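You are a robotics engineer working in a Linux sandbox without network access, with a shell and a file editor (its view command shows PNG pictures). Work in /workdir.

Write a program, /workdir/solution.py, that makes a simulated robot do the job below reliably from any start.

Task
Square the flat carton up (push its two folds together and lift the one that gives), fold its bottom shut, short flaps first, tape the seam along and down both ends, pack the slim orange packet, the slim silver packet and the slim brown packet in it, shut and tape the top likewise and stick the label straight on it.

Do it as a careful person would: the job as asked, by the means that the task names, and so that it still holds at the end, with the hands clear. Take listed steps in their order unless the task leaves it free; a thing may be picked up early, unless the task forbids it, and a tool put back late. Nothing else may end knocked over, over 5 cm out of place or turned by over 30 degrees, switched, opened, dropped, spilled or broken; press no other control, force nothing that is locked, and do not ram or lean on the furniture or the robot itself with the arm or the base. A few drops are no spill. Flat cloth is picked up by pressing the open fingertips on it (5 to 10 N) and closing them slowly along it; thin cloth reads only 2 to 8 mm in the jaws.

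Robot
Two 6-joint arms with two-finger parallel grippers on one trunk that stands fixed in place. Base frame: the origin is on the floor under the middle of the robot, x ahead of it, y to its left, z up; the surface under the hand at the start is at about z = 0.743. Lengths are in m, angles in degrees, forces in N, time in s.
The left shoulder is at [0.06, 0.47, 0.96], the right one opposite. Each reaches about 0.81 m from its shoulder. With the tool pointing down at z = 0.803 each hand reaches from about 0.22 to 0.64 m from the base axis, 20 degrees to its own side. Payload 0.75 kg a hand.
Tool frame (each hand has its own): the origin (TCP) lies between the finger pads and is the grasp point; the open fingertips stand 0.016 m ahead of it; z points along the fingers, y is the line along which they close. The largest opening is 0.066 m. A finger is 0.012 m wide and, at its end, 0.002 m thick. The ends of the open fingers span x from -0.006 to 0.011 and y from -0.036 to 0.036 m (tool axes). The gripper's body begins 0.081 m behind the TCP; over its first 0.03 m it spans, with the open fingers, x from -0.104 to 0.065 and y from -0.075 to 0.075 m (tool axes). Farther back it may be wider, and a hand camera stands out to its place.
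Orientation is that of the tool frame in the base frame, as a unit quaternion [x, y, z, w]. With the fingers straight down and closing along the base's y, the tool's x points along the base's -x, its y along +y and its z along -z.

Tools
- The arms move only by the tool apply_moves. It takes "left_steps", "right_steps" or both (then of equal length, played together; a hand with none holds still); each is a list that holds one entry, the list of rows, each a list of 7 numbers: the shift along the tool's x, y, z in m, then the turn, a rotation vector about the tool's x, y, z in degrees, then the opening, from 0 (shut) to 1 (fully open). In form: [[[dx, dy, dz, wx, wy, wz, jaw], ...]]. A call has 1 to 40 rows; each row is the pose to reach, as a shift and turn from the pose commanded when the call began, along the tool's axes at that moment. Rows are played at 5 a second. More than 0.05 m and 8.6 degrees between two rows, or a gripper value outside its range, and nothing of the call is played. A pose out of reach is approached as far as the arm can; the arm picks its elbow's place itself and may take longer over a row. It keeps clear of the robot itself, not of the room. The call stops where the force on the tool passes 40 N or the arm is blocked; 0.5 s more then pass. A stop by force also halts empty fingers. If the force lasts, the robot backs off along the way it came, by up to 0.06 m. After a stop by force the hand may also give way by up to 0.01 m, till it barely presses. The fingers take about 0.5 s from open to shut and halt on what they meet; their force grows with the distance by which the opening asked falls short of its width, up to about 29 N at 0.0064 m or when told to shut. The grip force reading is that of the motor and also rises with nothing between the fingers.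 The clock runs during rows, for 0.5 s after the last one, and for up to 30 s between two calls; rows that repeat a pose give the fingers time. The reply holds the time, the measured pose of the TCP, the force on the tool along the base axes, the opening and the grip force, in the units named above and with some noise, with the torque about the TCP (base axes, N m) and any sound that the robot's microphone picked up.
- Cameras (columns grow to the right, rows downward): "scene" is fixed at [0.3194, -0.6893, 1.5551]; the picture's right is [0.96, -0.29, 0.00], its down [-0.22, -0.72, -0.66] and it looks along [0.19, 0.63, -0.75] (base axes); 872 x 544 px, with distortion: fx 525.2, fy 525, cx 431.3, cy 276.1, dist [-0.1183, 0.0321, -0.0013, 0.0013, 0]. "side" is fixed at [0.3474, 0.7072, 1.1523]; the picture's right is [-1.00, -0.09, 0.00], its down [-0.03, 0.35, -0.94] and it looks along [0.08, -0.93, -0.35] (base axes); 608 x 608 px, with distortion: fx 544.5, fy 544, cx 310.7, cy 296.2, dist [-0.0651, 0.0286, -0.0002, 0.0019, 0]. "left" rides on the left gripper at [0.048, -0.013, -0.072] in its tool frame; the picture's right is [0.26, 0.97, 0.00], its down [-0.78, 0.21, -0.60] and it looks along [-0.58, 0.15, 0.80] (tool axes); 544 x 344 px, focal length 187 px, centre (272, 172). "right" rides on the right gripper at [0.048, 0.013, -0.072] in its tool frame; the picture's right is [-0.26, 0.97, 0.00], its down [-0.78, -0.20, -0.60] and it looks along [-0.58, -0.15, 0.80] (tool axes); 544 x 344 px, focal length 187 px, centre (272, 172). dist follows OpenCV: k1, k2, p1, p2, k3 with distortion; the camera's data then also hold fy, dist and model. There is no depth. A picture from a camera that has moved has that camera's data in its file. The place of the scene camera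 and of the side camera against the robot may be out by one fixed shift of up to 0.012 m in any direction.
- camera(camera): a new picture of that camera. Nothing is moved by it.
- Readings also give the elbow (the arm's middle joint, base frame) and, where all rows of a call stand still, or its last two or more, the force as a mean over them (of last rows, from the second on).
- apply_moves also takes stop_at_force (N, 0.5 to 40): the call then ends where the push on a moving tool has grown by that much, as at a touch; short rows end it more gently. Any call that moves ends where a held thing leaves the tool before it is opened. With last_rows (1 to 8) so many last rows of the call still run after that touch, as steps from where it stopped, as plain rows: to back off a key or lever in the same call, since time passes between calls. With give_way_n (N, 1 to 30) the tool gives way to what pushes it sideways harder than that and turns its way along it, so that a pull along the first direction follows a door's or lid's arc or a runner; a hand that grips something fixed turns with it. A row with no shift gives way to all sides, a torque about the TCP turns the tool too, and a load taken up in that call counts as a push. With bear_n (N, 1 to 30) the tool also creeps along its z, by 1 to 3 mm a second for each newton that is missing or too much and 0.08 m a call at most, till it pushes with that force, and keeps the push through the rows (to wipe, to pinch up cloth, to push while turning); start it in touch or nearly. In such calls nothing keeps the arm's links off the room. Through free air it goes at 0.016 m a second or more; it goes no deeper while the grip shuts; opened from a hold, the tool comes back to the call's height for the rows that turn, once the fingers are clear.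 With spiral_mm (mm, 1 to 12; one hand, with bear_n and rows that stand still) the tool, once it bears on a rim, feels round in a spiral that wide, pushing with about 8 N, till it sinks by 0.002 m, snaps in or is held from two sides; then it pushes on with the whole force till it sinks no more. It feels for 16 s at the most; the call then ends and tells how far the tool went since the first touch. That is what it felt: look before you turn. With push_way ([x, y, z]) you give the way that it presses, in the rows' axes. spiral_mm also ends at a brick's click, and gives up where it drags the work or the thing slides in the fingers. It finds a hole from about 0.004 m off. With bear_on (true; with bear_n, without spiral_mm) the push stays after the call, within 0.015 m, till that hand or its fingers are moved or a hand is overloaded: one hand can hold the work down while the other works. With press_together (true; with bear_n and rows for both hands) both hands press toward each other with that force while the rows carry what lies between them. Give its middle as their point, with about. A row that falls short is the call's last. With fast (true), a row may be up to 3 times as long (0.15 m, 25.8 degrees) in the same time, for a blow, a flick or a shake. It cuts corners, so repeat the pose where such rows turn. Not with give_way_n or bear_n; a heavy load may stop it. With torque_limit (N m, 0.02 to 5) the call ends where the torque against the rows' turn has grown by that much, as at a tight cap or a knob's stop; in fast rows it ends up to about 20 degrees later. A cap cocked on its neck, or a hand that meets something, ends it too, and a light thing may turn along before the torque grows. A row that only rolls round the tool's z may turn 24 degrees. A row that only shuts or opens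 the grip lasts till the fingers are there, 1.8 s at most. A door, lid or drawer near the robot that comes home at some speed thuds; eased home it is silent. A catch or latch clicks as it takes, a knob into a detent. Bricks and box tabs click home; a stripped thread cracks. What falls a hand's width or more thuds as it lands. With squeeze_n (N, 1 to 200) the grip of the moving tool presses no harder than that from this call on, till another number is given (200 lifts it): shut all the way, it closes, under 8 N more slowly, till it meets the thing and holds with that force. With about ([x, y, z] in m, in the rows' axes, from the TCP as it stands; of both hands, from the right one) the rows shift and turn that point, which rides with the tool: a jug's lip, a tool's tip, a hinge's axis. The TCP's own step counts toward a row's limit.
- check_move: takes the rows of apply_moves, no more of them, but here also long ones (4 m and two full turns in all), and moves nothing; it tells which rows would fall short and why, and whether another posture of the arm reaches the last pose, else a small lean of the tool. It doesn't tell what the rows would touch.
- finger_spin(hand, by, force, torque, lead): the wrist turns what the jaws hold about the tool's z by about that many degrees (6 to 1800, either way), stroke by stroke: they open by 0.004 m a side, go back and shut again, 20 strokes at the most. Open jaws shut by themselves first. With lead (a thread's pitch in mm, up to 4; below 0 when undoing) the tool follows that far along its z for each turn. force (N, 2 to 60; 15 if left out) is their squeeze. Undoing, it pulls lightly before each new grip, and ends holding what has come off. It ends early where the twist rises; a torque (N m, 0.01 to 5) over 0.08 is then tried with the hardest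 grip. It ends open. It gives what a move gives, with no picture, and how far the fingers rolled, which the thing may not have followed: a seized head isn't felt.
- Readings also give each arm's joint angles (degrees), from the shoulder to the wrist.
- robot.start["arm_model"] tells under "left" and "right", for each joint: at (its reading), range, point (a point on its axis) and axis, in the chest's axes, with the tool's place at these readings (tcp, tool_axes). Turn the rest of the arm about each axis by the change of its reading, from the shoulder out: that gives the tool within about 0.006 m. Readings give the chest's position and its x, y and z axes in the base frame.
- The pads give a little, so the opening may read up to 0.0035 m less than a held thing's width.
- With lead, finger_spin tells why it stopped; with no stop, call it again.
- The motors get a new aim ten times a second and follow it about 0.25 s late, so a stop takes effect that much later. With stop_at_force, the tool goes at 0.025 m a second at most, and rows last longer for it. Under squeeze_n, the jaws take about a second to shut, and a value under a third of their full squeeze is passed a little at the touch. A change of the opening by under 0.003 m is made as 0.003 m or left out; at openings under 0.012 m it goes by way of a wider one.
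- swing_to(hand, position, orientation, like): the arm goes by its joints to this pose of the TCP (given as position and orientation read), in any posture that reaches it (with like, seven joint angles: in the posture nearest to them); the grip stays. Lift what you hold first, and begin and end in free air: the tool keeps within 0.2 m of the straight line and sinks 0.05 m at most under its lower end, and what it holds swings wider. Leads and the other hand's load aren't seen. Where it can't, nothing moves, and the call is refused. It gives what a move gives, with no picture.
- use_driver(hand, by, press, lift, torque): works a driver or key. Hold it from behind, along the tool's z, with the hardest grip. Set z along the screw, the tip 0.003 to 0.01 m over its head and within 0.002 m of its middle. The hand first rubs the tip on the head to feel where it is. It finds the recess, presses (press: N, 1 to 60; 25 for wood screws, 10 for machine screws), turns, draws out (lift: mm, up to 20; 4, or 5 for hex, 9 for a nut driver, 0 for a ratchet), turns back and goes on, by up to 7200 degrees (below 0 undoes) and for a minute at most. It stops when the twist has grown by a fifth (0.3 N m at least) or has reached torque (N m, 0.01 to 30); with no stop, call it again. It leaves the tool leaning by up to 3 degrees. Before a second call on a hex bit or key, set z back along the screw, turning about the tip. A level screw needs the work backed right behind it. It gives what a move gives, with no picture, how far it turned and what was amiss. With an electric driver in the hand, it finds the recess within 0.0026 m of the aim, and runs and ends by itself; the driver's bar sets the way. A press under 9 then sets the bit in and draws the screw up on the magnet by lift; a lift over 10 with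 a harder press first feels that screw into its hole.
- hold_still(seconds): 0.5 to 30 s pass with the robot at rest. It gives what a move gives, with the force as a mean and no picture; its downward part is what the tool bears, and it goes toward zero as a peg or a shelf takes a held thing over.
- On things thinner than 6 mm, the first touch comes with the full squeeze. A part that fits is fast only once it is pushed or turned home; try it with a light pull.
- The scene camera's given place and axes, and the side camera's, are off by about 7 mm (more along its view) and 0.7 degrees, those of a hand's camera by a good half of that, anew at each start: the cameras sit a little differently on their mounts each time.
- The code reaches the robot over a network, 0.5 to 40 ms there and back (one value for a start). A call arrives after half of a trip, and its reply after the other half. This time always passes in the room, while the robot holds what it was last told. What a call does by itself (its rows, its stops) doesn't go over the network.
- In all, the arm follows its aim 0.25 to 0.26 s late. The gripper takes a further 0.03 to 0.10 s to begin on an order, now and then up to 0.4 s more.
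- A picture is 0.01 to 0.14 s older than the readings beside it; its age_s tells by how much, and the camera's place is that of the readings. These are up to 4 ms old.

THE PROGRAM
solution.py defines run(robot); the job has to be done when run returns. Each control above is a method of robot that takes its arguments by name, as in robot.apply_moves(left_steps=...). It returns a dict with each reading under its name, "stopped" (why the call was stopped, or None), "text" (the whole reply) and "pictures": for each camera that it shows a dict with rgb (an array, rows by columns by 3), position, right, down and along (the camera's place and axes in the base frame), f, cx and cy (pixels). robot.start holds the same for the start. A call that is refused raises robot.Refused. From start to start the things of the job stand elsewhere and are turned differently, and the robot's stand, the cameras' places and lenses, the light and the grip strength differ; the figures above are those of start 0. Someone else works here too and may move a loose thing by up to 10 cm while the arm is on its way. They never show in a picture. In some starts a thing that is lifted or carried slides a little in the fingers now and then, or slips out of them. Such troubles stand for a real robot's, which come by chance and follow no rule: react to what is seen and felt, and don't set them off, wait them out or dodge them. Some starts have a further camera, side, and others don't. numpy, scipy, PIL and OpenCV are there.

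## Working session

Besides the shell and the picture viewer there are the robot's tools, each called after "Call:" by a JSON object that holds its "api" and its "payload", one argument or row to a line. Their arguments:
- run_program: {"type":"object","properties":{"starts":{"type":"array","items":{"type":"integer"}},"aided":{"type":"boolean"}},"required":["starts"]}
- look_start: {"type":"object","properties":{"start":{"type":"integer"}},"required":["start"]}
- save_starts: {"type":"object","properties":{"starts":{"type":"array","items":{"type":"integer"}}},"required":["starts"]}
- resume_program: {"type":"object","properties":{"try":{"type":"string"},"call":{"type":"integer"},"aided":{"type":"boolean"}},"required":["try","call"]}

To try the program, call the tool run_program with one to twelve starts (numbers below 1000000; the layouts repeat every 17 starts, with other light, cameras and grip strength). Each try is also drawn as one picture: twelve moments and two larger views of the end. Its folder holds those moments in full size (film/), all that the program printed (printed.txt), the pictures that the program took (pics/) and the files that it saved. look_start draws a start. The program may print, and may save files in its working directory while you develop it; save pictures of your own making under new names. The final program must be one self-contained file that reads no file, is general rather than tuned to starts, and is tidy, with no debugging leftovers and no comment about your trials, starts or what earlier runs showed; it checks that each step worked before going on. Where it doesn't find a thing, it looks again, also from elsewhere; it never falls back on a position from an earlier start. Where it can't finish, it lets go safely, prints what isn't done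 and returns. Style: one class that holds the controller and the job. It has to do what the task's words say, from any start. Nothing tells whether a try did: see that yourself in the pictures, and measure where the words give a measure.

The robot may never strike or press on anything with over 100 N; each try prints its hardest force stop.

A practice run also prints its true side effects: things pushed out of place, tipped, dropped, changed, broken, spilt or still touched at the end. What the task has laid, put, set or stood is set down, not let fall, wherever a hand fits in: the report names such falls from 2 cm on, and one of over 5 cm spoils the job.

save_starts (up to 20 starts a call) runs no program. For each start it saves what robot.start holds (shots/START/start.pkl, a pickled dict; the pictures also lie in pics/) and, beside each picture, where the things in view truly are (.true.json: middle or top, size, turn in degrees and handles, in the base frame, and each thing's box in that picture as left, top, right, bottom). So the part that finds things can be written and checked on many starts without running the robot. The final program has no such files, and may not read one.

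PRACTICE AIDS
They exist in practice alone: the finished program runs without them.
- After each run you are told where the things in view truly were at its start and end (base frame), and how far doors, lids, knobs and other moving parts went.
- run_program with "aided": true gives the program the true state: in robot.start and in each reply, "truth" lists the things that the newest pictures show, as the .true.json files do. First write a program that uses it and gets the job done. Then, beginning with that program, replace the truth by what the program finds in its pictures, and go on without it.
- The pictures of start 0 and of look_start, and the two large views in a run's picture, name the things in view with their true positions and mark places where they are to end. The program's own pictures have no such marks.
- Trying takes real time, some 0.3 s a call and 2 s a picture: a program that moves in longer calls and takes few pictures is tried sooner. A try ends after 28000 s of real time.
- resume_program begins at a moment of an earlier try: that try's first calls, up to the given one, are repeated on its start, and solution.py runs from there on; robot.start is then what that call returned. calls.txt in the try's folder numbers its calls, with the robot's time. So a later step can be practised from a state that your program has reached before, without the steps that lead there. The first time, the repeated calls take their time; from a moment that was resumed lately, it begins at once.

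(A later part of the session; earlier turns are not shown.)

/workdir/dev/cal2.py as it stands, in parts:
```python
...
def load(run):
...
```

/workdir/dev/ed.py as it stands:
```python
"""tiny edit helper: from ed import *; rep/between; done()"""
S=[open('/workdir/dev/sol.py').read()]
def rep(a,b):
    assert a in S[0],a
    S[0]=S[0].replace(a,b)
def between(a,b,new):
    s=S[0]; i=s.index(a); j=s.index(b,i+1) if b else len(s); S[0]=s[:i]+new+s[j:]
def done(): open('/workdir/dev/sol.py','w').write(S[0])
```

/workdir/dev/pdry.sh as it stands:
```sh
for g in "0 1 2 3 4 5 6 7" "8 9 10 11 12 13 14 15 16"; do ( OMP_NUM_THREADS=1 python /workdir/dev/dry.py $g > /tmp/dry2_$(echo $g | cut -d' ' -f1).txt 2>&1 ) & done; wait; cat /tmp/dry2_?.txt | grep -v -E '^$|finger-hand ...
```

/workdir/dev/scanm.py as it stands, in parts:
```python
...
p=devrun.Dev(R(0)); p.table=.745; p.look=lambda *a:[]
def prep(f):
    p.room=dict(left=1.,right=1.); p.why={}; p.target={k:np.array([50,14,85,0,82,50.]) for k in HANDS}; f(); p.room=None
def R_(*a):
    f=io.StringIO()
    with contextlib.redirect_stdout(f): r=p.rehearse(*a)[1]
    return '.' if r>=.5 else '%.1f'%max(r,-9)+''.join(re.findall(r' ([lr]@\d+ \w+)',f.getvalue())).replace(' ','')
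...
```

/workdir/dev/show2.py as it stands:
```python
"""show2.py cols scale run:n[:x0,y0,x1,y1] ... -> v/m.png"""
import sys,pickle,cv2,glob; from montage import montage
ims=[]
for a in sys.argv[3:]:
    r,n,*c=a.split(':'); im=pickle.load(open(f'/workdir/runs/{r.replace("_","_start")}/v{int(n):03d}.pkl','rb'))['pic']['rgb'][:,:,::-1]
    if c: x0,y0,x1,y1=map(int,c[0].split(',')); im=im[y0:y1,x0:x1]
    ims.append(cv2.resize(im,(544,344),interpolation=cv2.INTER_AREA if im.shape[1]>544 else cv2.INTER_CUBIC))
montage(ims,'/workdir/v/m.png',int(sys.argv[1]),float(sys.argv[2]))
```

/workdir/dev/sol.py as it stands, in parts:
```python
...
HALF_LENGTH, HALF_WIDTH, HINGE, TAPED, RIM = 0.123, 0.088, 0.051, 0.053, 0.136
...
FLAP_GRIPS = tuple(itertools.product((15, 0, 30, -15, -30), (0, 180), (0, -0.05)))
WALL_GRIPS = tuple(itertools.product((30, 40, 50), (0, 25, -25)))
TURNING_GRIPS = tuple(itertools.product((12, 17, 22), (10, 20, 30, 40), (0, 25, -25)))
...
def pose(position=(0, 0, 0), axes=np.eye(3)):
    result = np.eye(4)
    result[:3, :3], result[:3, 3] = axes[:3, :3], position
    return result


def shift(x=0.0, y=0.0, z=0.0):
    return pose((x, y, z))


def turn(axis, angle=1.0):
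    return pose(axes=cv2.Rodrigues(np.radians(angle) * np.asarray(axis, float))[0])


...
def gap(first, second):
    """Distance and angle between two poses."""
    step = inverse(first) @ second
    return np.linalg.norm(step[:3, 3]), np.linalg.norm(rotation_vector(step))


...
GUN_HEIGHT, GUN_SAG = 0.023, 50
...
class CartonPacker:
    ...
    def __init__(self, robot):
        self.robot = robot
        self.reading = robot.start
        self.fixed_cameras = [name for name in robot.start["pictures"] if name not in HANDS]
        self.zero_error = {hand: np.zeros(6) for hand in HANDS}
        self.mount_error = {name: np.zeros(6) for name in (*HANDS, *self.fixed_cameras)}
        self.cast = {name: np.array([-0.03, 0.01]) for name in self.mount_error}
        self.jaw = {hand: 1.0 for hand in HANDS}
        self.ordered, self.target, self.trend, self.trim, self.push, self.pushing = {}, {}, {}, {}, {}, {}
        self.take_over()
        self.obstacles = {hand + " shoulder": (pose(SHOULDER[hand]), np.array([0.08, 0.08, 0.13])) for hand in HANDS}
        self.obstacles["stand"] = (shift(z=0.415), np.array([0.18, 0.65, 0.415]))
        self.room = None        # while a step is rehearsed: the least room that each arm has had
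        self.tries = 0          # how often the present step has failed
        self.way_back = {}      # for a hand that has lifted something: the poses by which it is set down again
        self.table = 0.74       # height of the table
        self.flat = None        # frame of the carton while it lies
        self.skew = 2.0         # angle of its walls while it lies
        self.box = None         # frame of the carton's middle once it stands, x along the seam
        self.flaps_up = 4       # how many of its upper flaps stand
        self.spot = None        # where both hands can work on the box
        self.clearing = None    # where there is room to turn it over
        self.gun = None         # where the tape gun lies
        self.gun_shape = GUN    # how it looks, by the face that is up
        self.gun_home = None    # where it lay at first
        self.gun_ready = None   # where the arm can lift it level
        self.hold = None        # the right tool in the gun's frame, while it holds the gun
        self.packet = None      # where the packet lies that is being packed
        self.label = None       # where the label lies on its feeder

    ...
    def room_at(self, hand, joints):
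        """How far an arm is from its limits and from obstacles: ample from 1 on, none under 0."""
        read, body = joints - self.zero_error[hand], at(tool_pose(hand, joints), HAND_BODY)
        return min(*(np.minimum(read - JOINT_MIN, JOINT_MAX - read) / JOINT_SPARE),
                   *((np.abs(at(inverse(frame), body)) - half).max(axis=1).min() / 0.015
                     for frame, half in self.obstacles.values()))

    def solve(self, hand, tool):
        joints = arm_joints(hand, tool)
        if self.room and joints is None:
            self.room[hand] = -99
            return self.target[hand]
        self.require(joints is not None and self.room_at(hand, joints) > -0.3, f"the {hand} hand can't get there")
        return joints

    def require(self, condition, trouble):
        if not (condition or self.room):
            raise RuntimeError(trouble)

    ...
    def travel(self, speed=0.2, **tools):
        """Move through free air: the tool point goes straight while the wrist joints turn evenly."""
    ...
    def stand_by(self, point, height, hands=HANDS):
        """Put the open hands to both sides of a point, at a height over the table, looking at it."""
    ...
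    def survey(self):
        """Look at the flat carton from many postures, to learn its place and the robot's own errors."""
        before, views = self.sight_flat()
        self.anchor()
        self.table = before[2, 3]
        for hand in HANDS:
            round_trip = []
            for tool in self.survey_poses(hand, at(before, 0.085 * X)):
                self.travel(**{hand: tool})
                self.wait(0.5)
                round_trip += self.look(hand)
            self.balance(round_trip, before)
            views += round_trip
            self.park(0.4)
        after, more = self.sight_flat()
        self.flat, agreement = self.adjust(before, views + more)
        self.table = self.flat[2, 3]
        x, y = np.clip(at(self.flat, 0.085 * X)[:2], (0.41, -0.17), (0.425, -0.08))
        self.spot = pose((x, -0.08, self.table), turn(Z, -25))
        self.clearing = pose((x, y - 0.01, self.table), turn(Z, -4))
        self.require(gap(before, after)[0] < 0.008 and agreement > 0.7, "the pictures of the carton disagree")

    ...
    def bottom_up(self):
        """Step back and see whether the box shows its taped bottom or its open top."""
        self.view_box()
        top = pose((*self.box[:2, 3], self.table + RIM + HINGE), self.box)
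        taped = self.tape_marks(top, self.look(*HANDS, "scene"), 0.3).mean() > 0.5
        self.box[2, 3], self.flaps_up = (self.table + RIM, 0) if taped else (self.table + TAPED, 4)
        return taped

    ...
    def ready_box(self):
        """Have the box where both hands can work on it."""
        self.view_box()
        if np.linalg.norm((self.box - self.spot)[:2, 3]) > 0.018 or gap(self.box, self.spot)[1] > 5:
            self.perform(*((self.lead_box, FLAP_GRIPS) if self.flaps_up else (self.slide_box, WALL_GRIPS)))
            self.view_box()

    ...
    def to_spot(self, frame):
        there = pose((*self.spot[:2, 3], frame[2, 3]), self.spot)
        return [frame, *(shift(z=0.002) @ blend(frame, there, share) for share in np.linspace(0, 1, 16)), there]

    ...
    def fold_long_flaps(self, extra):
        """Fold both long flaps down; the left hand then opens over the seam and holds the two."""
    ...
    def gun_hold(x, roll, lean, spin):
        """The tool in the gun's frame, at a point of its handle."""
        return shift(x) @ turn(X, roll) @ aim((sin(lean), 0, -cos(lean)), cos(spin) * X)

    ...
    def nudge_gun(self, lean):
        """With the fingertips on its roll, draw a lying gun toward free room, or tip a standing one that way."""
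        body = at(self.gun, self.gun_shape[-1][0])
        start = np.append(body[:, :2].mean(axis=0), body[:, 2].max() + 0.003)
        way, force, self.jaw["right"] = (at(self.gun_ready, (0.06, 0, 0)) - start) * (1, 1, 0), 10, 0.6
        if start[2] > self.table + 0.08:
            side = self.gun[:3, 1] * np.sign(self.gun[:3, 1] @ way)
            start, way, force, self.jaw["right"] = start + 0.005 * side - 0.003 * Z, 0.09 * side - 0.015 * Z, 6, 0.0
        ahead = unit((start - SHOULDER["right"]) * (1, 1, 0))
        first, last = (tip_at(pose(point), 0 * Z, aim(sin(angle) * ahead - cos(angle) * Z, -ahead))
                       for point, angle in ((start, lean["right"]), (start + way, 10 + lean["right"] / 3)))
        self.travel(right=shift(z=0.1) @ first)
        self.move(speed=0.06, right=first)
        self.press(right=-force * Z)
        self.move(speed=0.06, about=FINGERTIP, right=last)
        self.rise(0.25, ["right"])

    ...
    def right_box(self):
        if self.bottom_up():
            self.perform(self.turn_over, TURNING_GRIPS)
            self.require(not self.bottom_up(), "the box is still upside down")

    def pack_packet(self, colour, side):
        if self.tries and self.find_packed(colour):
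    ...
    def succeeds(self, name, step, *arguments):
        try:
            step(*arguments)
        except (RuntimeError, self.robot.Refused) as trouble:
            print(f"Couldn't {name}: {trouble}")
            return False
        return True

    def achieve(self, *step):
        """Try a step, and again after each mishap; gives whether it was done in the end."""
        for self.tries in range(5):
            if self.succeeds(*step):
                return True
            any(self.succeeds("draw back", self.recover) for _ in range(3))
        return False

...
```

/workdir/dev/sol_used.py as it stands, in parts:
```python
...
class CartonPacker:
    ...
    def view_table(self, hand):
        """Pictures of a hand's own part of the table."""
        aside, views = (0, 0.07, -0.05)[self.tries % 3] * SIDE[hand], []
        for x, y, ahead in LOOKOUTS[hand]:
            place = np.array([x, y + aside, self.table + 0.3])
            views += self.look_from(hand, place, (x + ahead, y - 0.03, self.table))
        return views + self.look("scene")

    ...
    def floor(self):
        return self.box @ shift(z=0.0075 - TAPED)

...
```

Call:
{"api": "resume_program", "payload": {
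  "try": "087_start59",
  "call": 230,
  "aided": true
}}

```text
start 59: the program ran to its end; ended at 1171 s after 422 calls; force stops 0; side effects: none; picture: runs/089_start59/film.png
truly, at the start (base frame, m): slim orange packet middle [0.384, 0.264, 0.759], turned 113.0 degrees; flat carton inside top [0.443, -0.067, 0.836], turned -92.0 degrees; slim silver packet middle [0.478, 0.184, 0.759], turned -93.0 degrees; slim brown packet middle [0.554, 0.149, 0.759], turned -89.0 degrees; label middle [0.691, 0.171, 0.822], turned -122.0 degrees; flat carton left bottom flap middle [0.399, -0.031, 0.756], turned to 0.0 degrees (shut 90.0, open 0.0); flat carton front bottom flap middle [0.394, -0.066, 0.749], turned to 0.0 degrees (shut 90.0, open 0.0); flat carton back bottom flap middle [0.388, -0.235, 0.759], turned to 0.0 degrees (shut 90.0, open 0.0); flat carton left wall middle [0.488, -0.033, 0.756], turned to 2.0 degrees (shut 90.0, open 0.0); flat carton right bottom flap middle [0.391, -0.271, 0.752], turned to -0.0 degrees (shut 90.0, open 0.0); flat carton back wall middle [0.482, -0.238, 0.759], turned to 178.0 degrees (shut 90.0, open 0.0); flat carton right wall middle [0.481, -0.274, 0.752], turned to 2.0 degrees (shut 90.0, open 0.0); flat carton left top flap middle [0.578, -0.036, 0.756], turned to 0.0 degrees (shut 90.0, open 0.0); flat carton front top flap middle [0.581, -0.071, 0.749], turned to 0.0 degrees (shut 90.0, open 0.0); flat carton back top flap middle [0.576, -0.241, 0.759], turned to 0.0 degrees (shut 90.0, open 0.0)
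truly, at the end (base frame, m): flat carton middle [0.473, -0.003, 0.884], turned 157.0 degrees; slim orange packet middle [0.384, 0.264, 0.759], turned 113.0 degrees; flat carton inside top [0.439, -0.082, 0.928], turned 157.0 degrees; slim silver packet middle [0.478, 0.184, 0.759], turned -93.0 degrees; slim brown packet middle [0.554, 0.149, 0.759], turned -89.0 degrees; label middle [0.691, 0.171, 0.822], turned -122.0 degrees; flat carton left bottom flap middle [0.511, -0.113, 0.929], turned to 92.5 degrees (shut 90.0, open 0.0); flat carton right bottom flap middle [0.366, -0.051, 0.929], turned to 91.7 degrees (shut 90.0, open 0.0); flat carton left wall middle [0.55, -0.13, 0.884], turned to 89.3 degrees (shut 90.0, open 0.0); flat carton right wall middle [0.326, -0.034, 0.884], turned to 89.3 degrees (shut 90.0, open 0.0); flat carton back bottom flap middle [0.42, -0.122, 0.934], turned to 90.3 degrees (shut 90.0, open 0.0); flat carton front bottom flap middle [0.456, -0.042, 0.934], turned to 90.4 degrees (shut 90.0, open 0.0); flat carton back wall middle [0.403, -0.162, 0.884], turned to 90.7 degrees (shut 90.0, open 0.0); flat carton right top flap middle [0.326, -0.034, 0.794], turned to -0.0 degrees (shut 90.0, open 0.0); flat carton left top flap middle [0.55, -0.13, 0.794], turned to 0.0 degrees (shut 90.0, open 0.0); red tape gun middle [0.475, -0.416, 0.776], turned 54.0 degrees
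truly, parts that move: flat carton left bottom flap turns from 90 (shut) to 0 (open) degrees: 0 at the start, 0 to 152.5 on the way, 92.5 at the end; flat carton front bottom flap turns from 90 (shut) to 0 (open) degrees: 0 at the start, 0 to 90.4 on the way, 90.4 at the end; flat carton back bottom flap turns from 90 (shut) to 0 (open) degrees: 0 at the start, -0.4 to 90.4 on the way, 90.3 at the end; flat carton left wall turns from 90 (shut) to 0 (open) degrees: 2 at the start, 2 to 135 on the way, 89.3 at the end; flat carton right bottom flap turns from 90 (shut) to 0 (open) degrees: -0 at the start, -0 to 148.1 on the way, 91.7 at the end; flat carton back wall turns from 90 (shut) to 0 (open) degrees: 178 at the start, 45 to 178 on the way, 90.7 at the end; flat carton right wall turns from 90 (shut) to 0 (open) degrees: 2 at the start, 2 to 135 on the way, 89.3 at the end; flat carton left top flap turns from 90 (shut) to 0 (open) degrees: 0 at the start, 0 to 0 on the way, 0 at the end
```

```bash
cd /workdir/dev; cut -c1-170 ../runs/089_start59/out.txt
```

```text
  box 288 moved 4 err 5,-2 -1.9 score 0.59 at 0.424,-0.084 -31
  gun 298 moved 208 err -2,-18 1.1 score 0.40,0.29,0.27,0.71 331 tilt 90
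  > nudge_gun [10, 30] room 1.0 1.0
  gun 313 moved 158 err 1,7 -2.7 score 0.00,0.42,0.19,0.08 176 tilt 176
  > turn_gun_over [(-0.065, 0, 0, 180), (-0.065, -20, -15, 180)] room 1.0 0.9
  > slide_gun [(0, 0, 0, 180), (0, -20, 0, 180)] room 1.0 1.0
  > turn_gun_over [(-0.065, 0, 0, 180), (-0.065, -20, -15, 180)] room 1.0 0.9
  gun 316 moved 9 err 0,3 0.1 score 0.69 69 tilt 176
   >> 323 turn_gun_over:1205 move stopped in row 27 (right hand): the held thing left the tool; the commanded pose is now the measured one
!! 323 ['seal:1500', 'bring_gun:1242', 'turn_gun_over:1205', 'move:509'] c 0.463,-0.006,0.884 y151 t90 w91 b93,90,53,54 t0,-0,1,1
Couldn't shut and tape the bottom: stopped in row 27 (right hand): the held thing left the tool; the commanded pose is now the measured one
  box 334 moved 0 err 5,-3 -2.3 score 0.58 at 0.424,-0.084 -31
  tape 344 ......##...#............#...##...#...............
  gun 354 moved 123 err -1,1 -0.3 score 0.69,0.32,0.22,0.28 271 tilt 0
  > slide_gun [(0, 0, 0, 180), (0, 0, 0, 180)] room 1.0 1.0
  > slide_gun [(0, 0, 0, 180), (0, 0, 0, 180)] room 1.0 1.0
  > slide_gun [(0, 0, 0, 180), (0, 0, 0, 180)] room 1.0 1.0
  gun 357 moved 0 err -1,1 -0.0 score 0.83 147 tilt 0
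  box 372 moved 0 err 5,-3 -2.2 score 0.56 at 0.424,-0.084 -31
  > slide_box [(30, -25), (30, 0)] room 1.0 1.0
  box 377 moved 4 err 1,-1 0.5 score 0.61 at 0.420,-0.083 -28
  box 388 moved 15 err 9,-3 -3.5 score 0.56 at 0.440,-0.080 -28
  > fold_long_flaps [0, 0] room 1.0 1.0
  box 392 moved 3 err 6,-4 -0.1 score 0.54 at 0.437,-0.081 -25
  box 408 moved 5 err 3,3 2.5 score 0.56 at 0.435,-0.076 -21
  gun 411 moved 3 err -1,-0 0.4 score 0.52 94 tilt 0
  hold 421 -5,0,1 sag 51 roller err 4,3,-1 rot -0.9,-0.5,1.6 n 104
  > tape_seam [12, 12] r@1262 far room 1.0 -99.0
!! 421 ['seal:1511'] c 0.469,0.000,0.884 y156 t90 w91 b92,91,90,90 t0,-0,1,7
Couldn't shut and tape the bottom: the work is out of reach
  box 437 moved 6 err 6,-2 -3.9 score 0.57 at 0.439,-0.080 -28
  tape 447 .....#####...#...................................
  gun 457 moved 118 err -0,0 0.3 score 0.92,0.28,0.21,0.25 327 tilt 0
  box 462 moved 1 err 6,-2 -3.7 score 0.56 at 0.439,-0.080 -28
  > fold_long_flaps [0, 0] room 1.0 1.0
  box 466 moved 1 err 5,-2 -1.4 score 0.55 at 0.438,-0.080 -25
  box 482 moved 4 err 1,1 0.6 score 0.59 at 0.434,-0.078 -23
  gun 485 moved 1 err -0,-1 0.1 score 0.52 92 tilt 0
  hold 495 -7,0,0 sag 51 roller err 3,3,-1 rot -0.1,-0.7,1.6 n 105
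  > tape_seam [12, 12] r@1262 q3 room 1.0 0.2
   >> 496 tape_seam:1267 travel heard: thud
   >> 496 tape_seam:1267 travel stopped in row 20 (right hand): the held thing left the tool; the commanded pose is now the measured one
!! 496 ['seal:1511', 'tape_seam:1267', 'travel:527'] c 0.470,0.000,0.884 y156 t90 w90 b92,90,87,88 t0,-0,1,2
Couldn't shut and tape the bottom: stopped in row 20 (right hand): the held thing left the tool; the commanded pose is now the measured one
  box 507 moved 4 err 4,0 -3.1 score 0.57 at 0.439,-0.078 -27
  tape 517 .....###.###.#...........#.......#..#............
  gun 527 moved 166 err -1,-16 0.3 score 0.09,0.19,0.26,0.61 274 tilt 90
  > nudge_gun [10, 10] room 1.0 1.0
  gun 542 moved 168 err 4,2 -1.0 score 0.00,0.40,0.17,0.06 137 tilt 175
  > turn_gun_over [(-0.065, 0, 0, 180), (-0.065, 20, -30, 180)] r@1180 obst room 1.0 -0.4
  > slide_gun [(0, 0, 0, 180), (0, 20, -15, 180)] room 1.0 1.0
  > slide_gun [(0, 0, 0, 180), (0, 20, -15, 180)] room 1.0 1.0
  gun 545 moved 14 err 0,4 0.3 score 0.68 80 tilt 176
  gun 565 moved 128 err 0,2 0.1 score 0.06,0.50,0.06,0.08 130 tilt 176
  > turn_gun_over [(-0.065, 0, 0, 180), (-0.065, 0, 0, 180)] room 1.0 1.0
  > slide_gun [(0, 0, 0, 180), (0, 0, 0, 180)] room 1.0 1.0
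  > turn_gun_over [(-0.065, 0, 0, 180), (-0.065, 0, 0, 180)] room 1.0 1.0
  gun 568 moved 0 err -0,1 0.4 score 0.58 74 tilt 176
  gun 591 moved 144 err -1,1 0.2 score 0.79,0.32,0.24,0.36 304 tilt 0
  > slide_gun [(0, 0, 0, 180), (0, 0, 0, 180)] room 1.0 1.0
  > slide_gun [(0, 0, 0, 180), (0, 0, 0, 180)] room 1.0 1.0
  gun 594 moved 0 err -1,1 0.1 score 0.75 120 tilt 0
  box 607 moved 1 err 3,0 -2.6 score 0.57 at 0.438,-0.079 -27
  > fold_long_flaps [0, 0] room 1.0 1.0
  box 611 moved 1 err 2,-0 -0.5 score 0.58 at 0.437,-0.079 -24
  box 627 moved 2 err -1,1 0.1 score 0.57 at 0.436,-0.078 -24
  gun 630 moved 3 err -1,-1 0.1 score 0.52 87 tilt 0
  hold 640 -6,0,1 sag 51 roller err 3,3,-3 rot 1.3,-0.3,1.2 n 102
  > tape_seam [12, 12] r@1262 q3 room 1.0 0.2
  hold 646 -3,0,2 sag 51 roller err 2,0,-1 rot 2.4,-0.1,-0.3 n 145
  hold 655 -4,0,2 sag 52 roller err 1,-1,-0 rot -0.6,0.3,-0.7 n 132
  hold 667 -5,1,1 sag 51 roller err 2,2,4 rot -0.1,-0.9,0.5 n 112
   >> 674 roll:1262 move heard: snap
  box 689 moved 3 err -1,2 -0.5 score 0.73 at 0.437,-0.080 -24
  tape 699 #################################################
CK 699 5:seal t 1170.6 c 0.473,-0.003,0.884 y157 t90 w89 b92,92,90,90 t0,-0,-1,2
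```

```bash
cd /workdir/dev; cat >> scanm.py <<'E'
if sys.argv[1]=='f':
  p.table=float(sys.argv[2]); h={'b':RIM,'t':TAPED}[sys.argv[3]]; p.gun_ready=pose((0.45,-0.47,p.table+GUN_HEIGHT),turn(Z,55))
  for x,y in itertools.product((.39,.41,.425,.44),(-.06,-.08,-.1,-.12)):
    out=[]
    for yaw in (-35,-30,-25,-20):
        p.box=pose((x,y,p.table+h),turn(Z,yaw)); prep(lambda:p.stand_by(p.box[:3,3],h+RIM+.05)); o=R_(p.fold_short_flaps,(0,5,10,-5,15))+' '+R_(p.fold_long_flaps,(0,10,-10,20))
        p.hold=p.gun_hold(-.005,0,51,0); prep(lambda:(p.fold_long_flaps(dict(right=0)),p.travel(right=shift(z=.28)@p.gun_ready@p.hold))); out.append(o+' '+R_(p.tape_seam,(12,16,20,24)))
    print(x,y,*out,sep=' | ',flush=True)
E
cd /tmp; (/workdir/dev/py /workdir/dev/scanm.py f .75 b > /tmp/a.txt & /workdir/dev/py /workdir/dev/scanm.py f .733 t > /tmp/b.txt; wait); cat a.txt; echo; cat b.txt; sed -n '1262p;1267p' /workdir/dev/sol.py
```

```text
0.39 | -0.06 | . . -9.0r@1262far | . . . | . . . | . . .
0.39 | -0.08 | . . -9.0r@1262far | . . . | . . . | . . .
0.39 | -0.1 | . . . | . . . | . . . | . . .
0.39 | -0.12 | . . . | . . . | . . . | . . .
0.41 | -0.06 | . . -9.0r@1262far | . . . | . . . | . . 0.4r@1262q3
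0.41 | -0.08 | . . -0.2r@1262q3 | . . . | . . . | . . .
0.41 | -0.1 | . . . | . . . | . . . | . . .
0.41 | -0.12 | . . . | . . . | . . . | . . .
0.425 | -0.06 | . . -9.0r@1262far | . . . | . . . | . . -9.0r@1262far
0.425 | -0.08 | . . 0.1r@1262q3 | . . . | . . . | . . 0.3r@1262q3
0.425 | -0.1 | . . . | . . . | . . . | . . .
0.425 | -0.12 | . . . | . . . | . . . | . . 0.2l@1276q3
0.44 | -0.06 | . . -9.0r@1262far | . . . | . . -9.0r@1262far | . . -9.0r@1262far
0.44 | -0.08 | . . 0.2r@1262q3 | . . . | . . 0.3r@1262q3 | . . -9.0r@1262far
0.44 | -0.1 | . . . | . . . | . . . | . . -0.0r@1262q3
0.44 | -0.12 | . . . | . . . | . . . | . 0.1l@1137q3 -9.0l@1276far

0.39 | -0.06 | . . . | . . . | . . . | . 0.3l@1130q5 .
0.39 | -0.08 | . . . | . . . | . . . | . 0.4l@1130q5 .
0.39 | -0.1 | . . . | . . . | . . . | . 0.4l@1130q5 .
0.39 | -0.12 | . . . | . . . | . . . | . 0.4l@1130q5 .
0.41 | -0.06 | . . . | . . . | . . . | . . .
0.41 | -0.08 | . . . | . . . | . . . | . . .
0.41 | -0.1 | . . . | . . . | . . . | . . .
0.41 | -0.12 | . . . | . . . | . . . | . . .
0.425 | -0.06 | . . . | . . . | . . . | . . .
0.425 | -0.08 | . . . | . . . | . . . | . . .
0.425 | -0.1 | . . . | . . . | . . . | . . .
0.425 | -0.12 | . . . | . . . | . . . | . . .
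0.44 | -0.06 | . . . | . . . | . . . | . . .
0.44 | -0.08 | . . . | . . . | . . . | . . .
0.44 | -0.1 | . . . | . . . | . . . | . . .
0.44 | -0.12 | . . . | . . . | . . . | . . .
            self.move(speed=0.08, about=at(inverse(self.hold), ROLLER), right=[self.gun_at(x, z, pitch)] * 3)
        self.travel(right=shift(-0.03, -0.17, 0.02) @ self.gun_at(0.17, 0, 80))
```

```bash
cd /workdir/dev; cat >> scanm.py <<'E'
if sys.argv[1]=='g':
  p.table=float(sys.argv[2])
  for x,y in itertools.product((.4,.42,.44),(-.08,-.095,-.11)):
    out=[]
    for yaw in (-32,-27,-22):
        p.spot=pose((.42,-.09,p.table),turn(Z,-27)); p.clearing=pose((.42,-.15,p.table),turn(Z,-4)); p.obstacles.pop('feeder',0)
        p.box=pose((x,y,p.table+RIM),turn(Z,yaw)); prep(lambda:p.stand_by(p.box[:3,3],2*RIM+.05)); o=[R_(p.turn_over,TURNING_GRIPS),R_(p.lead_box,FLAP_GRIPS)]
        p.box=pose((x,y,p.table+TAPED),turn(Z,yaw)); p.packet=pose((.44,.2,p.table),turn(Z,0)); prep(lambda:p.view_table('left')); o+=[R_(p.pack,PACKET_GRIPS[:12],'orange',-1)]
        p.label=shift(.62,.2,p.table+LABEL_HEIGHT); p.packet=p.floor(); o+=[R_(p.shove,(0,180),1),R_(p.shove,(0,180),-1),R_(p.stick_label,LABEL_GRIPS)]; out.append(' '.join(o))
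    print(x,y,*out,sep=' | ',flush=True)
E
cd /tmp; (/workdir/dev/py /workdir/dev/scanm.py g .75 > /tmp/a.txt & /workdir/dev/py /workdir/dev/scanm.py g .731 > /tmp/b.txt; wait); cat a.txt; echo; cat b.txt
```

```text
0.4 | -0.08 | . . . . . . | . . . . . . | . . . . . .
0.4 | -0.095 | . . . . . . | . . . . . . | . . . . . .
0.4 | -0.11 | . . . . . . | . . 0.4l@1351q3 . . . | . . -0.4l@1353q2 . . .
0.42 | -0.08 | . . . . . . | . . . . . . | . . . . . .
0.42 | -0.095 | . . . . . . | . . . . . . | . . 0.3l@1351q3 . . .
0.42 | -0.11 | . . 0.0l@1351q3 . . . | . . -9.0l@1347far . . . | . . -9.0l@1347far . . .
0.44 | -0.08 | . . . -9.0r@1399far . . | . . . 0.0r@1399q3 . . | . . . 0.4r@1399q3 . .
0.44 | -0.095 | . . 0.4l@1356q3 . . . | . . -0.1l@1353q2 . . . | . . -9.0l@1347far . . .
0.44 | -0.11 | . . -9.0l@1347far . . . | . . -9.0l@1347far . . . | . . -9.0l@1347far . . .

0.4 | -0.08 | . . . . . . | . . . . . 0.2l@1454q4 | . . . . . 0.3l@1449q4
0.4 | -0.095 | . . . . . . | . . . . . 0.3l@1449q4 | . . . . . 0.3l@1449q4
0.4 | -0.11 | . . . . . . | . . 0.1l@1353q2 . . 0.3l@1449q4 | . . -1.0l@1353q2 . . 0.3l@1449q4
0.42 | -0.08 | . . . . . . | . . . . . . | . . . . . 0.3l@1450q4
0.42 | -0.095 | . . . . . . | . . . . . 0.4l@1460q4 | . . -0.0l@1353q2 . . 0.3l@1450q4
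0.42 | -0.11 | . . -0.5l@1353q2 . . . | . . -9.0l@1347far . . 0.3l@1459obst | . . -9.0l@1347far . . 0.3l@1450q4
0.44 | -0.08 | . . . 0.4r@1399q3 . . | . . . . . . | . . . . . .
0.44 | -0.095 | . . 0.2l@1353q2 . . . | . . -0.7l@1353q2 . . . | . . -9.0l@1347far . . .
0.44 | -0.11 | . . -9.0l@1347far . . . | . . -9.0l@1347far . . . | . . -9.0l@1347far . . .
```

```bash
cd /workdir/dev; ./L 089_59 373 385 200
```

```text
373 carry:989 travel | l e -8,6,7 F -5,2,0 w66 | r e 1,-7,3 F -1,-0,0 w66 | c 0.463,-0.006,0.884 y151 t90 w91 b93,90,53,54 t0,-0,1,1
374 carry:989 travel | l e -1,-0,2 F -4,3,-0 w66 | r e 1,-2,-3 F -2,-1,-0 w66 | c 0.463,-0.006,0.884 y151 t90 w91 b93,90,53,54 t0,-0,1,1
378 carry:991 move | l e -0,1,1 F 1,-1,1 w66 | r e 0,-1,-1 F -1,-2,2 w66 | c 0.463,-0.006,0.884 y151 t90 w91 b93,90,53,54 t0,-0,1,1
379 carry:992 move | l e 4,6,-1 F -2,4,1 w66 | r e -1,-3,-3 F -4,-4,1 w66 | c 0.466,-0.004,0.884 y148 t90 w91 b93,90,53,53 t0,-0,1,1
380 carry:995 move | l e 7,8,-3 F 7,16,0 w66 | r e 2,0,-1 F -10,-16,2 w66 | c 0.468,-0.001,0.884 y149 t88 w92 b93,90,53,53 t0,-0,1,1
381 carry:995 move | l e 10,8,-2 F 10,10,-3 w66 | r e 3,1,2 F -9,-12,1 w66 | c 0.470,0.003,0.884 y155 t89 w92 b93,90,53,53 t0,-0,1,1
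382 carry:998 press | l e 8,9,-1 F 4,1,-2 w66 | r e 3,-0,0 F -1,-3,1 w66 | c 0.469,0.003,0.884 y155 t90 w92 b93,90,53,53 t0,-0,1,1
383 carry:999 move | l e 0,1,-3 F 4,-3,-2 w66 | r e -1,1,2 F 2,1,-2 w66 | c 0.469,0.001,0.884 y155 t90 w92 b93,90,53,53 t0,-0,1,1
384 rise:564 travel | l e -0,1,-1 F 0,0,-1 w66 | r e 1,-2,2 F 1,-1,-2 w66 | c 0.469,0.001,0.884 y155 t90 w92 b93,90,53,53 t0,-0,1,1
385 stand_by:573 travel | l e 0,1,-0 F 4,-1,1 w66 | r e 1,1,-2 F -2,1,-1 w66 | c 0.469,0.001,0.884 y155 t90 w92 b93,90,53,53 t0,-0,1,1
```

```bash
cd /workdir/dev; cat > e1.py <<'E'
from ed import *
rep('''np.sign(self.gun[:3, 1] @ way)''','''np.sign(self.gun[:3, 1] @ way - 0.06)''')
rep('''product((30, 40, 50), (0, 25, -25))''','''product((42, 55), (0, 25, -25))''')
rep('''        self.spot = pose((x, -0.08, self.table), turn(Z, -25))''','''        self.spot = pose((x, -0.095, self.table), turn(Z, -27))''')
rep('''            self.require(not self.bottom_up(), "the box is still upside down")
''','''            self.require(not self.bottom_up(), "the box is still upside down")
        self.spot = pose((self.spot[0, 3], -0.078, self.table), turn(Z, -25))
''')
rep('''        if np.linalg.norm((self.box - self.spot)[:2, 3]) > 0.018 or gap(self.box, self.spot)[1] > 5:
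''','''        slack = (0.008, 2.5) if "reach" in self.trouble else (0.018, 5 if self.flaps_up else 7)
        if np.any(np.greater(gap(self.box, self.to_spot(self.box)[-1]), slack)):
''')
rep('''f"the {hand} hand can't get there")''','''f"a pose is out of the {hand} reach")''')
rep('''        self.require(joints is not None and self.room_at(hand, joints) > -0.3, f"a pose is out of the {hand} reach")''',
    '''        self.require(joints is not None and self.room_at(hand, joints) > -0.3, f"the {hand} hand can't reach there")''')
rep('''        self.way_back = {} ''','''        self.trouble = ""       # what went wrong with it last
        self.way_back = {} ''')
rep('''            print(f"Couldn't {name}: {trouble}")
''','''            self.trouble = str(trouble)
            print(f"Couldn't {name}: {trouble}")
''')
rep('''        for self.tries in range(5):''','''        self.trouble = ""
        for self.tries in range(8):''')
done()
E
./py e1.py; awk 'length>120' sol.py; cd /tmp; /workdir/dev/py /workdir/dev/scanm.py e; cd /workdir/dev; sh pdry.sh
```

```text
0.136 | 0.42 | -0.08 | -9.0l@991far | . | . | . | .
0.136 | 0.37 | -0.05 | . | . | . | . | .
0.136 | 0.37 | -0.13 | -9.0l@991far | . | . | . | .
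0.136 | 0.47 | -0.13 | -9.0l@991far | -9.0l@991far | . | . | .
0.136 | 0.46 | -0.04 | -9.0l@991far | 0.3l@991q3 | . | . | .
0.053 | 0.42 | -0.08 | -9.0l@991far | -0.9l@997obst | 0.3l@997obst | 0.3l@997obst | -0.2l@997obst
0.053 | 0.37 | -0.05 | -0.9l@997obstr@993obst | 0.3l@997obst | 0.3l@997obst | 0.3l@997obst | -0.2l@997obst
0.053 | 0.37 | -0.13 | -9.0l@991farr@993obst | 0.3l@997obst | 0.3l@997obst | 0.3l@997obst | -0.2l@997obst
0.053 | 0.47 | -0.13 | -9.0l@991far | -9.0l@991far | -0.9l@994obst | 0.3l@997obst | 0.3l@997obst
0.053 | 0.46 | -0.04 | -9.0l@991far | -0.9l@997obst | -0.2l@997obst | 0.3l@997obst | -0.2l@997obst
0 | ok | 1058 | pack orange 1 [(0.03, 0, 28), (0, 0, 20)] l@1341 obst room -0.1 1.0 | pack orange 1 [(0.03, 0, 28), (0, 0, 20)] l@1341 obst room -0.1 1.0 | pack orange 1 [(0.03, 0, 28), (0, 0, 20)] l@1341 obst room -0.1 1.0 | pack orange 1 [(0.03, 0,
1 | ok | 962; 2 | ok | 944; 3 | ok | 987 |rake
4 | ok | 956; 5 | ok | 937; 6 | ok | 951 | turn_over [(12, 40, 0), (12, 10, 0)] l@997 obst room 0.4 1.0 |rake
7 | ok | 981; 
pack_packet l rail-Odummy 1543 - 0:-9
pack_packet l dummy-Orail 1543 - 0:-9
pack_packet l wrist-Orail 1543 - 0:-3
view_box l rail-Odummy 963 - 0:-9
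view_box r dummy-Orail 963 - 0:-7
open_carton r finger-gun 1484 - 4:2 6:0
open_up r finger-gun 878 - 4:2 6:2
open_carton l finger-packet 1484 - 7:1
open_up l finger-packet 878 - 7:1
square_carton l finger-packet 1490 - 7:1
8 | ok | 969; 9 | ok | 975 | pack brown 0 [(0.03, 170, 28), (0, 0, 20)] l@1343 obst room 0.2 1.0
10 | ok | 954; 11 | ok | 958 |rake
12 | ok | 928; 13 | ok | 927; 14 | no part of the table is known to be within reach of both arms['achieve:1584', 'open_carton:1479', 'require:436'] | 124; 15 | ok | 966; 16 | ok | 945 | stick_label [(-20, 20), (0, 20)] l@1461 obst room 0.3 1.0
open_carton r finger-gun 1484 - 9:-8 13:-11
open_up r finger-gun 878 - 9:-6 13:-8
label_box l rail-plate 1555 - 16:4
```

Call:
{"api": "resume_program", "payload": {
  "try": "087_start56",
  "call": 241,
  "aided": true
}}

```text
start 56: the program ran to its end; ended at 638 s after 133 calls; force stops 0; side effects: none; picture: runs/090_start56/film.png
truly, at the start (base frame, m): flat carton middle [0.457, -0.124, 0.747], turned -85.0 degrees; slim orange packet middle [0.35, 0.216, 0.757], turned -79.0 degrees; flat carton inside top [0.413, -0.128, 0.834], turned -85.0 degrees; slim silver packet middle [0.438, 0.185, 0.757], turned -96.0 degrees; slim brown packet middle [0.529, 0.214, 0.757], turned -84.0 degrees; label middle [0.615, 0.118, 0.821], turned -95.0 degrees; flat carton left bottom flap middle [0.365, -0.097, 0.754], turned to 0.0 degrees (shut 90.0, open 0.0); flat carton front bottom flap middle [0.364, -0.132, 0.747], turned to 0.0 degrees (shut 90.0, open 0.0); flat carton left wall middle [0.454, -0.089, 0.754], turned to 2.0 degrees (shut 90.0, open 0.0); label feeder middle [0.64, 0.116, 0.783], turned -95.0 degrees; flat carton back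 bottom flap middle [0.378, -0.301, 0.757], turned to 0.0 degrees (shut 90.0, open 0.0); flat carton left top flap middle [0.544, -0.082, 0.754], turned to 0.0 degrees (shut 90.0, open 0.0); flat carton front top flap middle [0.551, -0.117, 0.747], turned to 0.0 degrees (shut 90.0, open 0.0); flat carton back wall middle [0.471, -0.294, 0.757], turned to 178.0 degrees (shut 90.0, open 0.0); flat carton right bottom flap middle [0.384, -0.336, 0.75], turned to -0.0 degrees (shut 90.0, open 0.0); flat carton right wall middle [0.474, -0.329, 0.75], turned to 2.0 degrees (shut 90.0, open 0.0)
truly, at the end (base frame, m): flat carton middle [0.428, 0.025, 0.882], turned 155.0 degrees; slim orange packet middle [0.35, 0.216, 0.757], turned -79.0 degrees; flat carton inside top [0.391, -0.054, 0.927], turned 155.0 degrees; slim silver packet middle [0.438, 0.185, 0.757], turned -96.0 degrees; slim brown packet middle [0.529, 0.214, 0.757], turned -84.0 degrees; label middle [0.615, 0.118, 0.821], turned -95.0 degrees; flat carton left bottom flap middle [0.461, -0.085, 0.927], turned to 92.6 degrees (shut 90.0, open 0.0); flat carton right bottom flap middle [0.317, -0.022, 0.929], turned to 90.4 degrees (shut 90.0, open 0.0); flat carton left wall middle [0.5, -0.104, 0.882], turned to 87.9 degrees (shut 90.0, open 0.0); flat carton right wall middle [0.278, -0.002, 0.882], turned to 87.9 degrees (shut 90.0, open 0.0); flat carton back bottom flap middle [0.368, -0.092, 0.933], turned to 90.2 degrees (shut 90.0, open 0.0); flat carton front bottom flap middle [0.41, -0.015, 0.932], turned to 90.3 degrees (shut 90.0, open 0.0); flat carton back wall middle [0.35, -0.131, 0.882], turned to 92.1 degrees (shut 90.0, open 0.0); flat carton left top flap middle [0.5, -0.104,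 0.792], turned to 0.0 degrees (shut 90.0, open 0.0); flat carton right top flap middle [0.278, -0.002, 0.792], turned to -0.0 degrees (shut 90.0, open 0.0); red tape gun middle [0.496, -0.41, 0.775], turned 52.0 degrees
truly, parts that move: flat carton left bottom flap turns from 90 (shut) to 0 (open) degrees: 0 at the start, 0 to 152.7 on the way, 92.6 at the end; flat carton front bottom flap turns from 90 (shut) to 0 (open) degrees: 0 at the start, 0 to 90.3 on the way, 90.3 at the end; flat carton left wall turns from 90 (shut) to 0 (open) degrees: 2 at the start, 2 to 135 on the way, 87.9 at the end; flat carton back bottom flap turns from 90 (shut) to 0 (open) degrees: 0 at the start, -0.1 to 90.3 on the way, 90.2 at the end; flat carton left top flap turns from 90 (shut) to 0 (open) degrees: 0 at the start, 0 to 0 on the way, 0 at the end; flat carton front top flap turns from 90 (shut) to 0 (open) degrees: 0 at the start, -0.3 to 6.1 on the way, 2.2 at the end; flat carton back wall turns from 90 (shut) to 0 (open) degrees: 178 at the start, 45 to 178 on the way, 92.1 at the end; flat carton right bottom flap turns from 90 (shut) to 0 (open) degrees: -0 at the start, -0 to 148.4 on the way, 90.4 at the end
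```

```bash
cd /workdir/dev; cut -c1-170 ../runs/090_start56/out.txt; grep carry ../runs/090_start56/log.txt | cut -c1-160; grep -n "def pack\|fake" devrun.py | cut -c1-220 | sed -n 1,30p
```

```text
  box 288 moved 65 err -2,3 -0.8 score 0.50 at 0.366,-0.059 -42
  gun 298 moved 113 err 1,-0 0.2 score 0.93,0.26,0.23,0.29 389 tilt 0
  box 303 moved 0 err -2,3 -0.5 score 0.54 at 0.366,-0.059 -42
  > slide_box [(42, -25), (42, 25)] room 1.0 1.0
  box 307 moved 4 err -0,-0 0.3 score 0.56 at 0.368,-0.062 -41
  box 318 moved 54 err -4,3 0.0 score 0.55 at 0.379,-0.052 -25
  > fold_long_flaps [0, -10] room 1.0 1.0
  box 322 moved 1 err -5,2 -0.1 score 0.53 at 0.378,-0.053 -25
  box 338 moved 2 err -5,1 -1.6 score 0.54 at 0.377,-0.054 -27
  gun 341 moved 1 err 1,-1 -0.2 score 0.74 125 tilt 0
  hold 351 -0,-0,-5 sag 50 roller err 2,-0,-2 rot 0.1,0.7,-0.0 n 104
  > tape_seam [12, 12] room 1.0 1.0
  hold 357 -13,-0,-4 sag 53 roller err 1,0,2 rot 1.0,-0.7,-0.1 n 139
  hold 366 -17,0,-4 sag 54 roller err 3,1,2 rot -0.0,-1.0,0.3 n 127
  hold 378 -15,0,-5 sag 54 roller err 1,-0,5 rot -0.4,-1.0,-0.5 n 107
   >> 385 roll:1264 move heard: snap
  box 400 moved 5 err -3,1 -0.9 score 0.74 at 0.381,-0.051 -26
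  tape 410 #################################################
CK 410 5:seal t 638.3 c 0.428,0.025,0.882 y155 t90 w88 b93,90,90,90 t0,-0,2,1
304 carry:991 travel | l e 1,1,1 F -4,3,0 w66 | r e 0,-1,-2 F 0,0,2 w66 | c 0.432,0.001,0.882 y139 t90 w88 b93,90,53,53 t0,-0,0,1
308 carry:993 move | l e 2,-1,0 F 1,-1,1 w66 | r e 1,-1,0 F -1,-3,1 w66 | c 0.432,0.001,0.882 y139 t90 w88 b93,90,53,53 t0,-0,0,1
309 carry:994 move | l e 7,4,-3 F 6,-1,-2 w66 | r e -2,-2,-4 F -4,-4,1 w66 | c 0.434,0.003,0.882 y139 t89 w88 b93,90,53,53 t0,-0,0,1
310 carry:997 move | l e 9,6,-2 F 14,9,-2 w66 | r e 1,0,-2 F -11,-14,0 w66 | c 0.436,0.006,0.882 y139 t89 w88 b93,90,53,53 t0,-0,0,1
311 carry:997 move | l e 11,7,0 F 10,10,-1 w66 | r e 2,1,1 F -8,-12,0 w66 | c 0.427,0.023,0.882 y156 t90 w88 b93,90,53,53 t0,-0,0,1
312 carry:1000 press | l e 9,8,-2 F 5,1,-1 w66 | r e 3,0,1 F -1,-2,2 w66 | c 0.427,0.023,0.882 y156 t90 w88 b93,90,53,53 t0,-0,0,1
313 carry:1001 move | l e 1,1,-2 F 5,-2,-0 w66 | r e -0,1,-0 F 3,2,-2 w66 | c 0.427,0.021,0.882 y155 t90 w88 b93,90,53,53 t0,-0,0,1
12:        s.fake=robot.__class__.__name__=='Fake'; s.note(robot.start); globals()['logf']=open('log.txt','w',buffering=1); open('sol_used.py','w').write(src)
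16:        pickle.dump({k:v for k,v in s.__dict__.items() if k not in('robot','reading','logf','fake') and not callable(v)},open(f'state_{s.n}.pkl','wb')); print('CK',s.n,tag,'t',s.reading['time_s'],s.ang())
29:            pickle.dump(dict(name=kw['camera'],pic=r['pictures'][kw['camera']],reading={k:v for k,v in s.reading.items() if k not in('pictures','truth')},T=dict(s.T),cal=(s.zero_error,s.mount_error,s.cast)),open(f'v{s
37:        T=CartonPacker.order(s,h,q); return tool_pose(h,q) if s.fake else T
59:        if s.fake or s.room: return 0
69:        if s.fake or s.room: return 0
76:        if s.fake and not s.room: t=s.T['red tape gun']; t['centre'][:2]=at(goal,(.058,.018,0))[:2]; t['yaw']=heading(goal)
78:        if s.fake: s.lay_gun(s.true_gun()); return 0
86:        if s.room or s.fake: return
92:            if not(s.room or s.fake): print('    roller',x,f0(at(inverse(s.true_box()@shift(z=HINGE))@s.held_gun(),ROLLER)*1000),file=logf)
96:        if s.fake: s.packet=G; return 0
106:        if s.fake and not s.room:
110:        if s.fake: s.pinpoint=lambda *a:(G,1)
113:        m=CartonPacker.tape_marks(s,*a)|s.fake; print('  tape',s.n,''.join('.#'[int(x)] for x in m)); return m
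115:        if s.fake: s.rise(.33); s.stand_by(s.spot[:3,3]+.1*Z,.33); return True
118:        if s.fake: s.view_box(); return not s.flaps_up
121:        if s.fake: s.pinpoint=lambda *a:(s.floor()@shift(0,.05*(1 if c=='orange' else -1)),1)
123:        print('  inbox',s.n,c,'score %.2f'%(0 if s.fake else s.scores[-1]),'seen',f0(at(inverse(s.box),s.packet[:3,3])[:2]*1000),'true',f0(at(B,np.add(t['centre'],s.offset))*1000),'%.0f'%((t['yaw']-heading(s.box)+90)
125:        if s.fake: s.view_box(); s.asked=getattr(s,'asked',0)+1; return s.asked>1
129:        if s.fake:
137:        if s.fake: step(*a); return True
140:        if s.fake and not first:
143:        if s.fake: s.look=lambda *a:[]
148:        if not(s.fake and 'fingers' in t): CartonPacker.require(s,c,t)
```

```bash
cd /workdir/dev; ./py show2.py 3 0.8 090_56:305 090_56:306 090_56:307 090_56:316 090_56:317 090_56:318; ./py - <<'E'
E
cat > t1.py <<'E'
import pickle
d=pickle.load(open('/workdir/runs/088_start56/state_277.pkl','rb')); print(d['spot'])
E
./py t1.py
```

```text
[[ 0.90630779  0.42261826  0.          0.425     ]
 [-0.42261826  0.90630779  0.         -0.08      ]
 [ 0.          0.          1.          0.74468223]
 [ 0.          0.          0.          1.        ]]
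```

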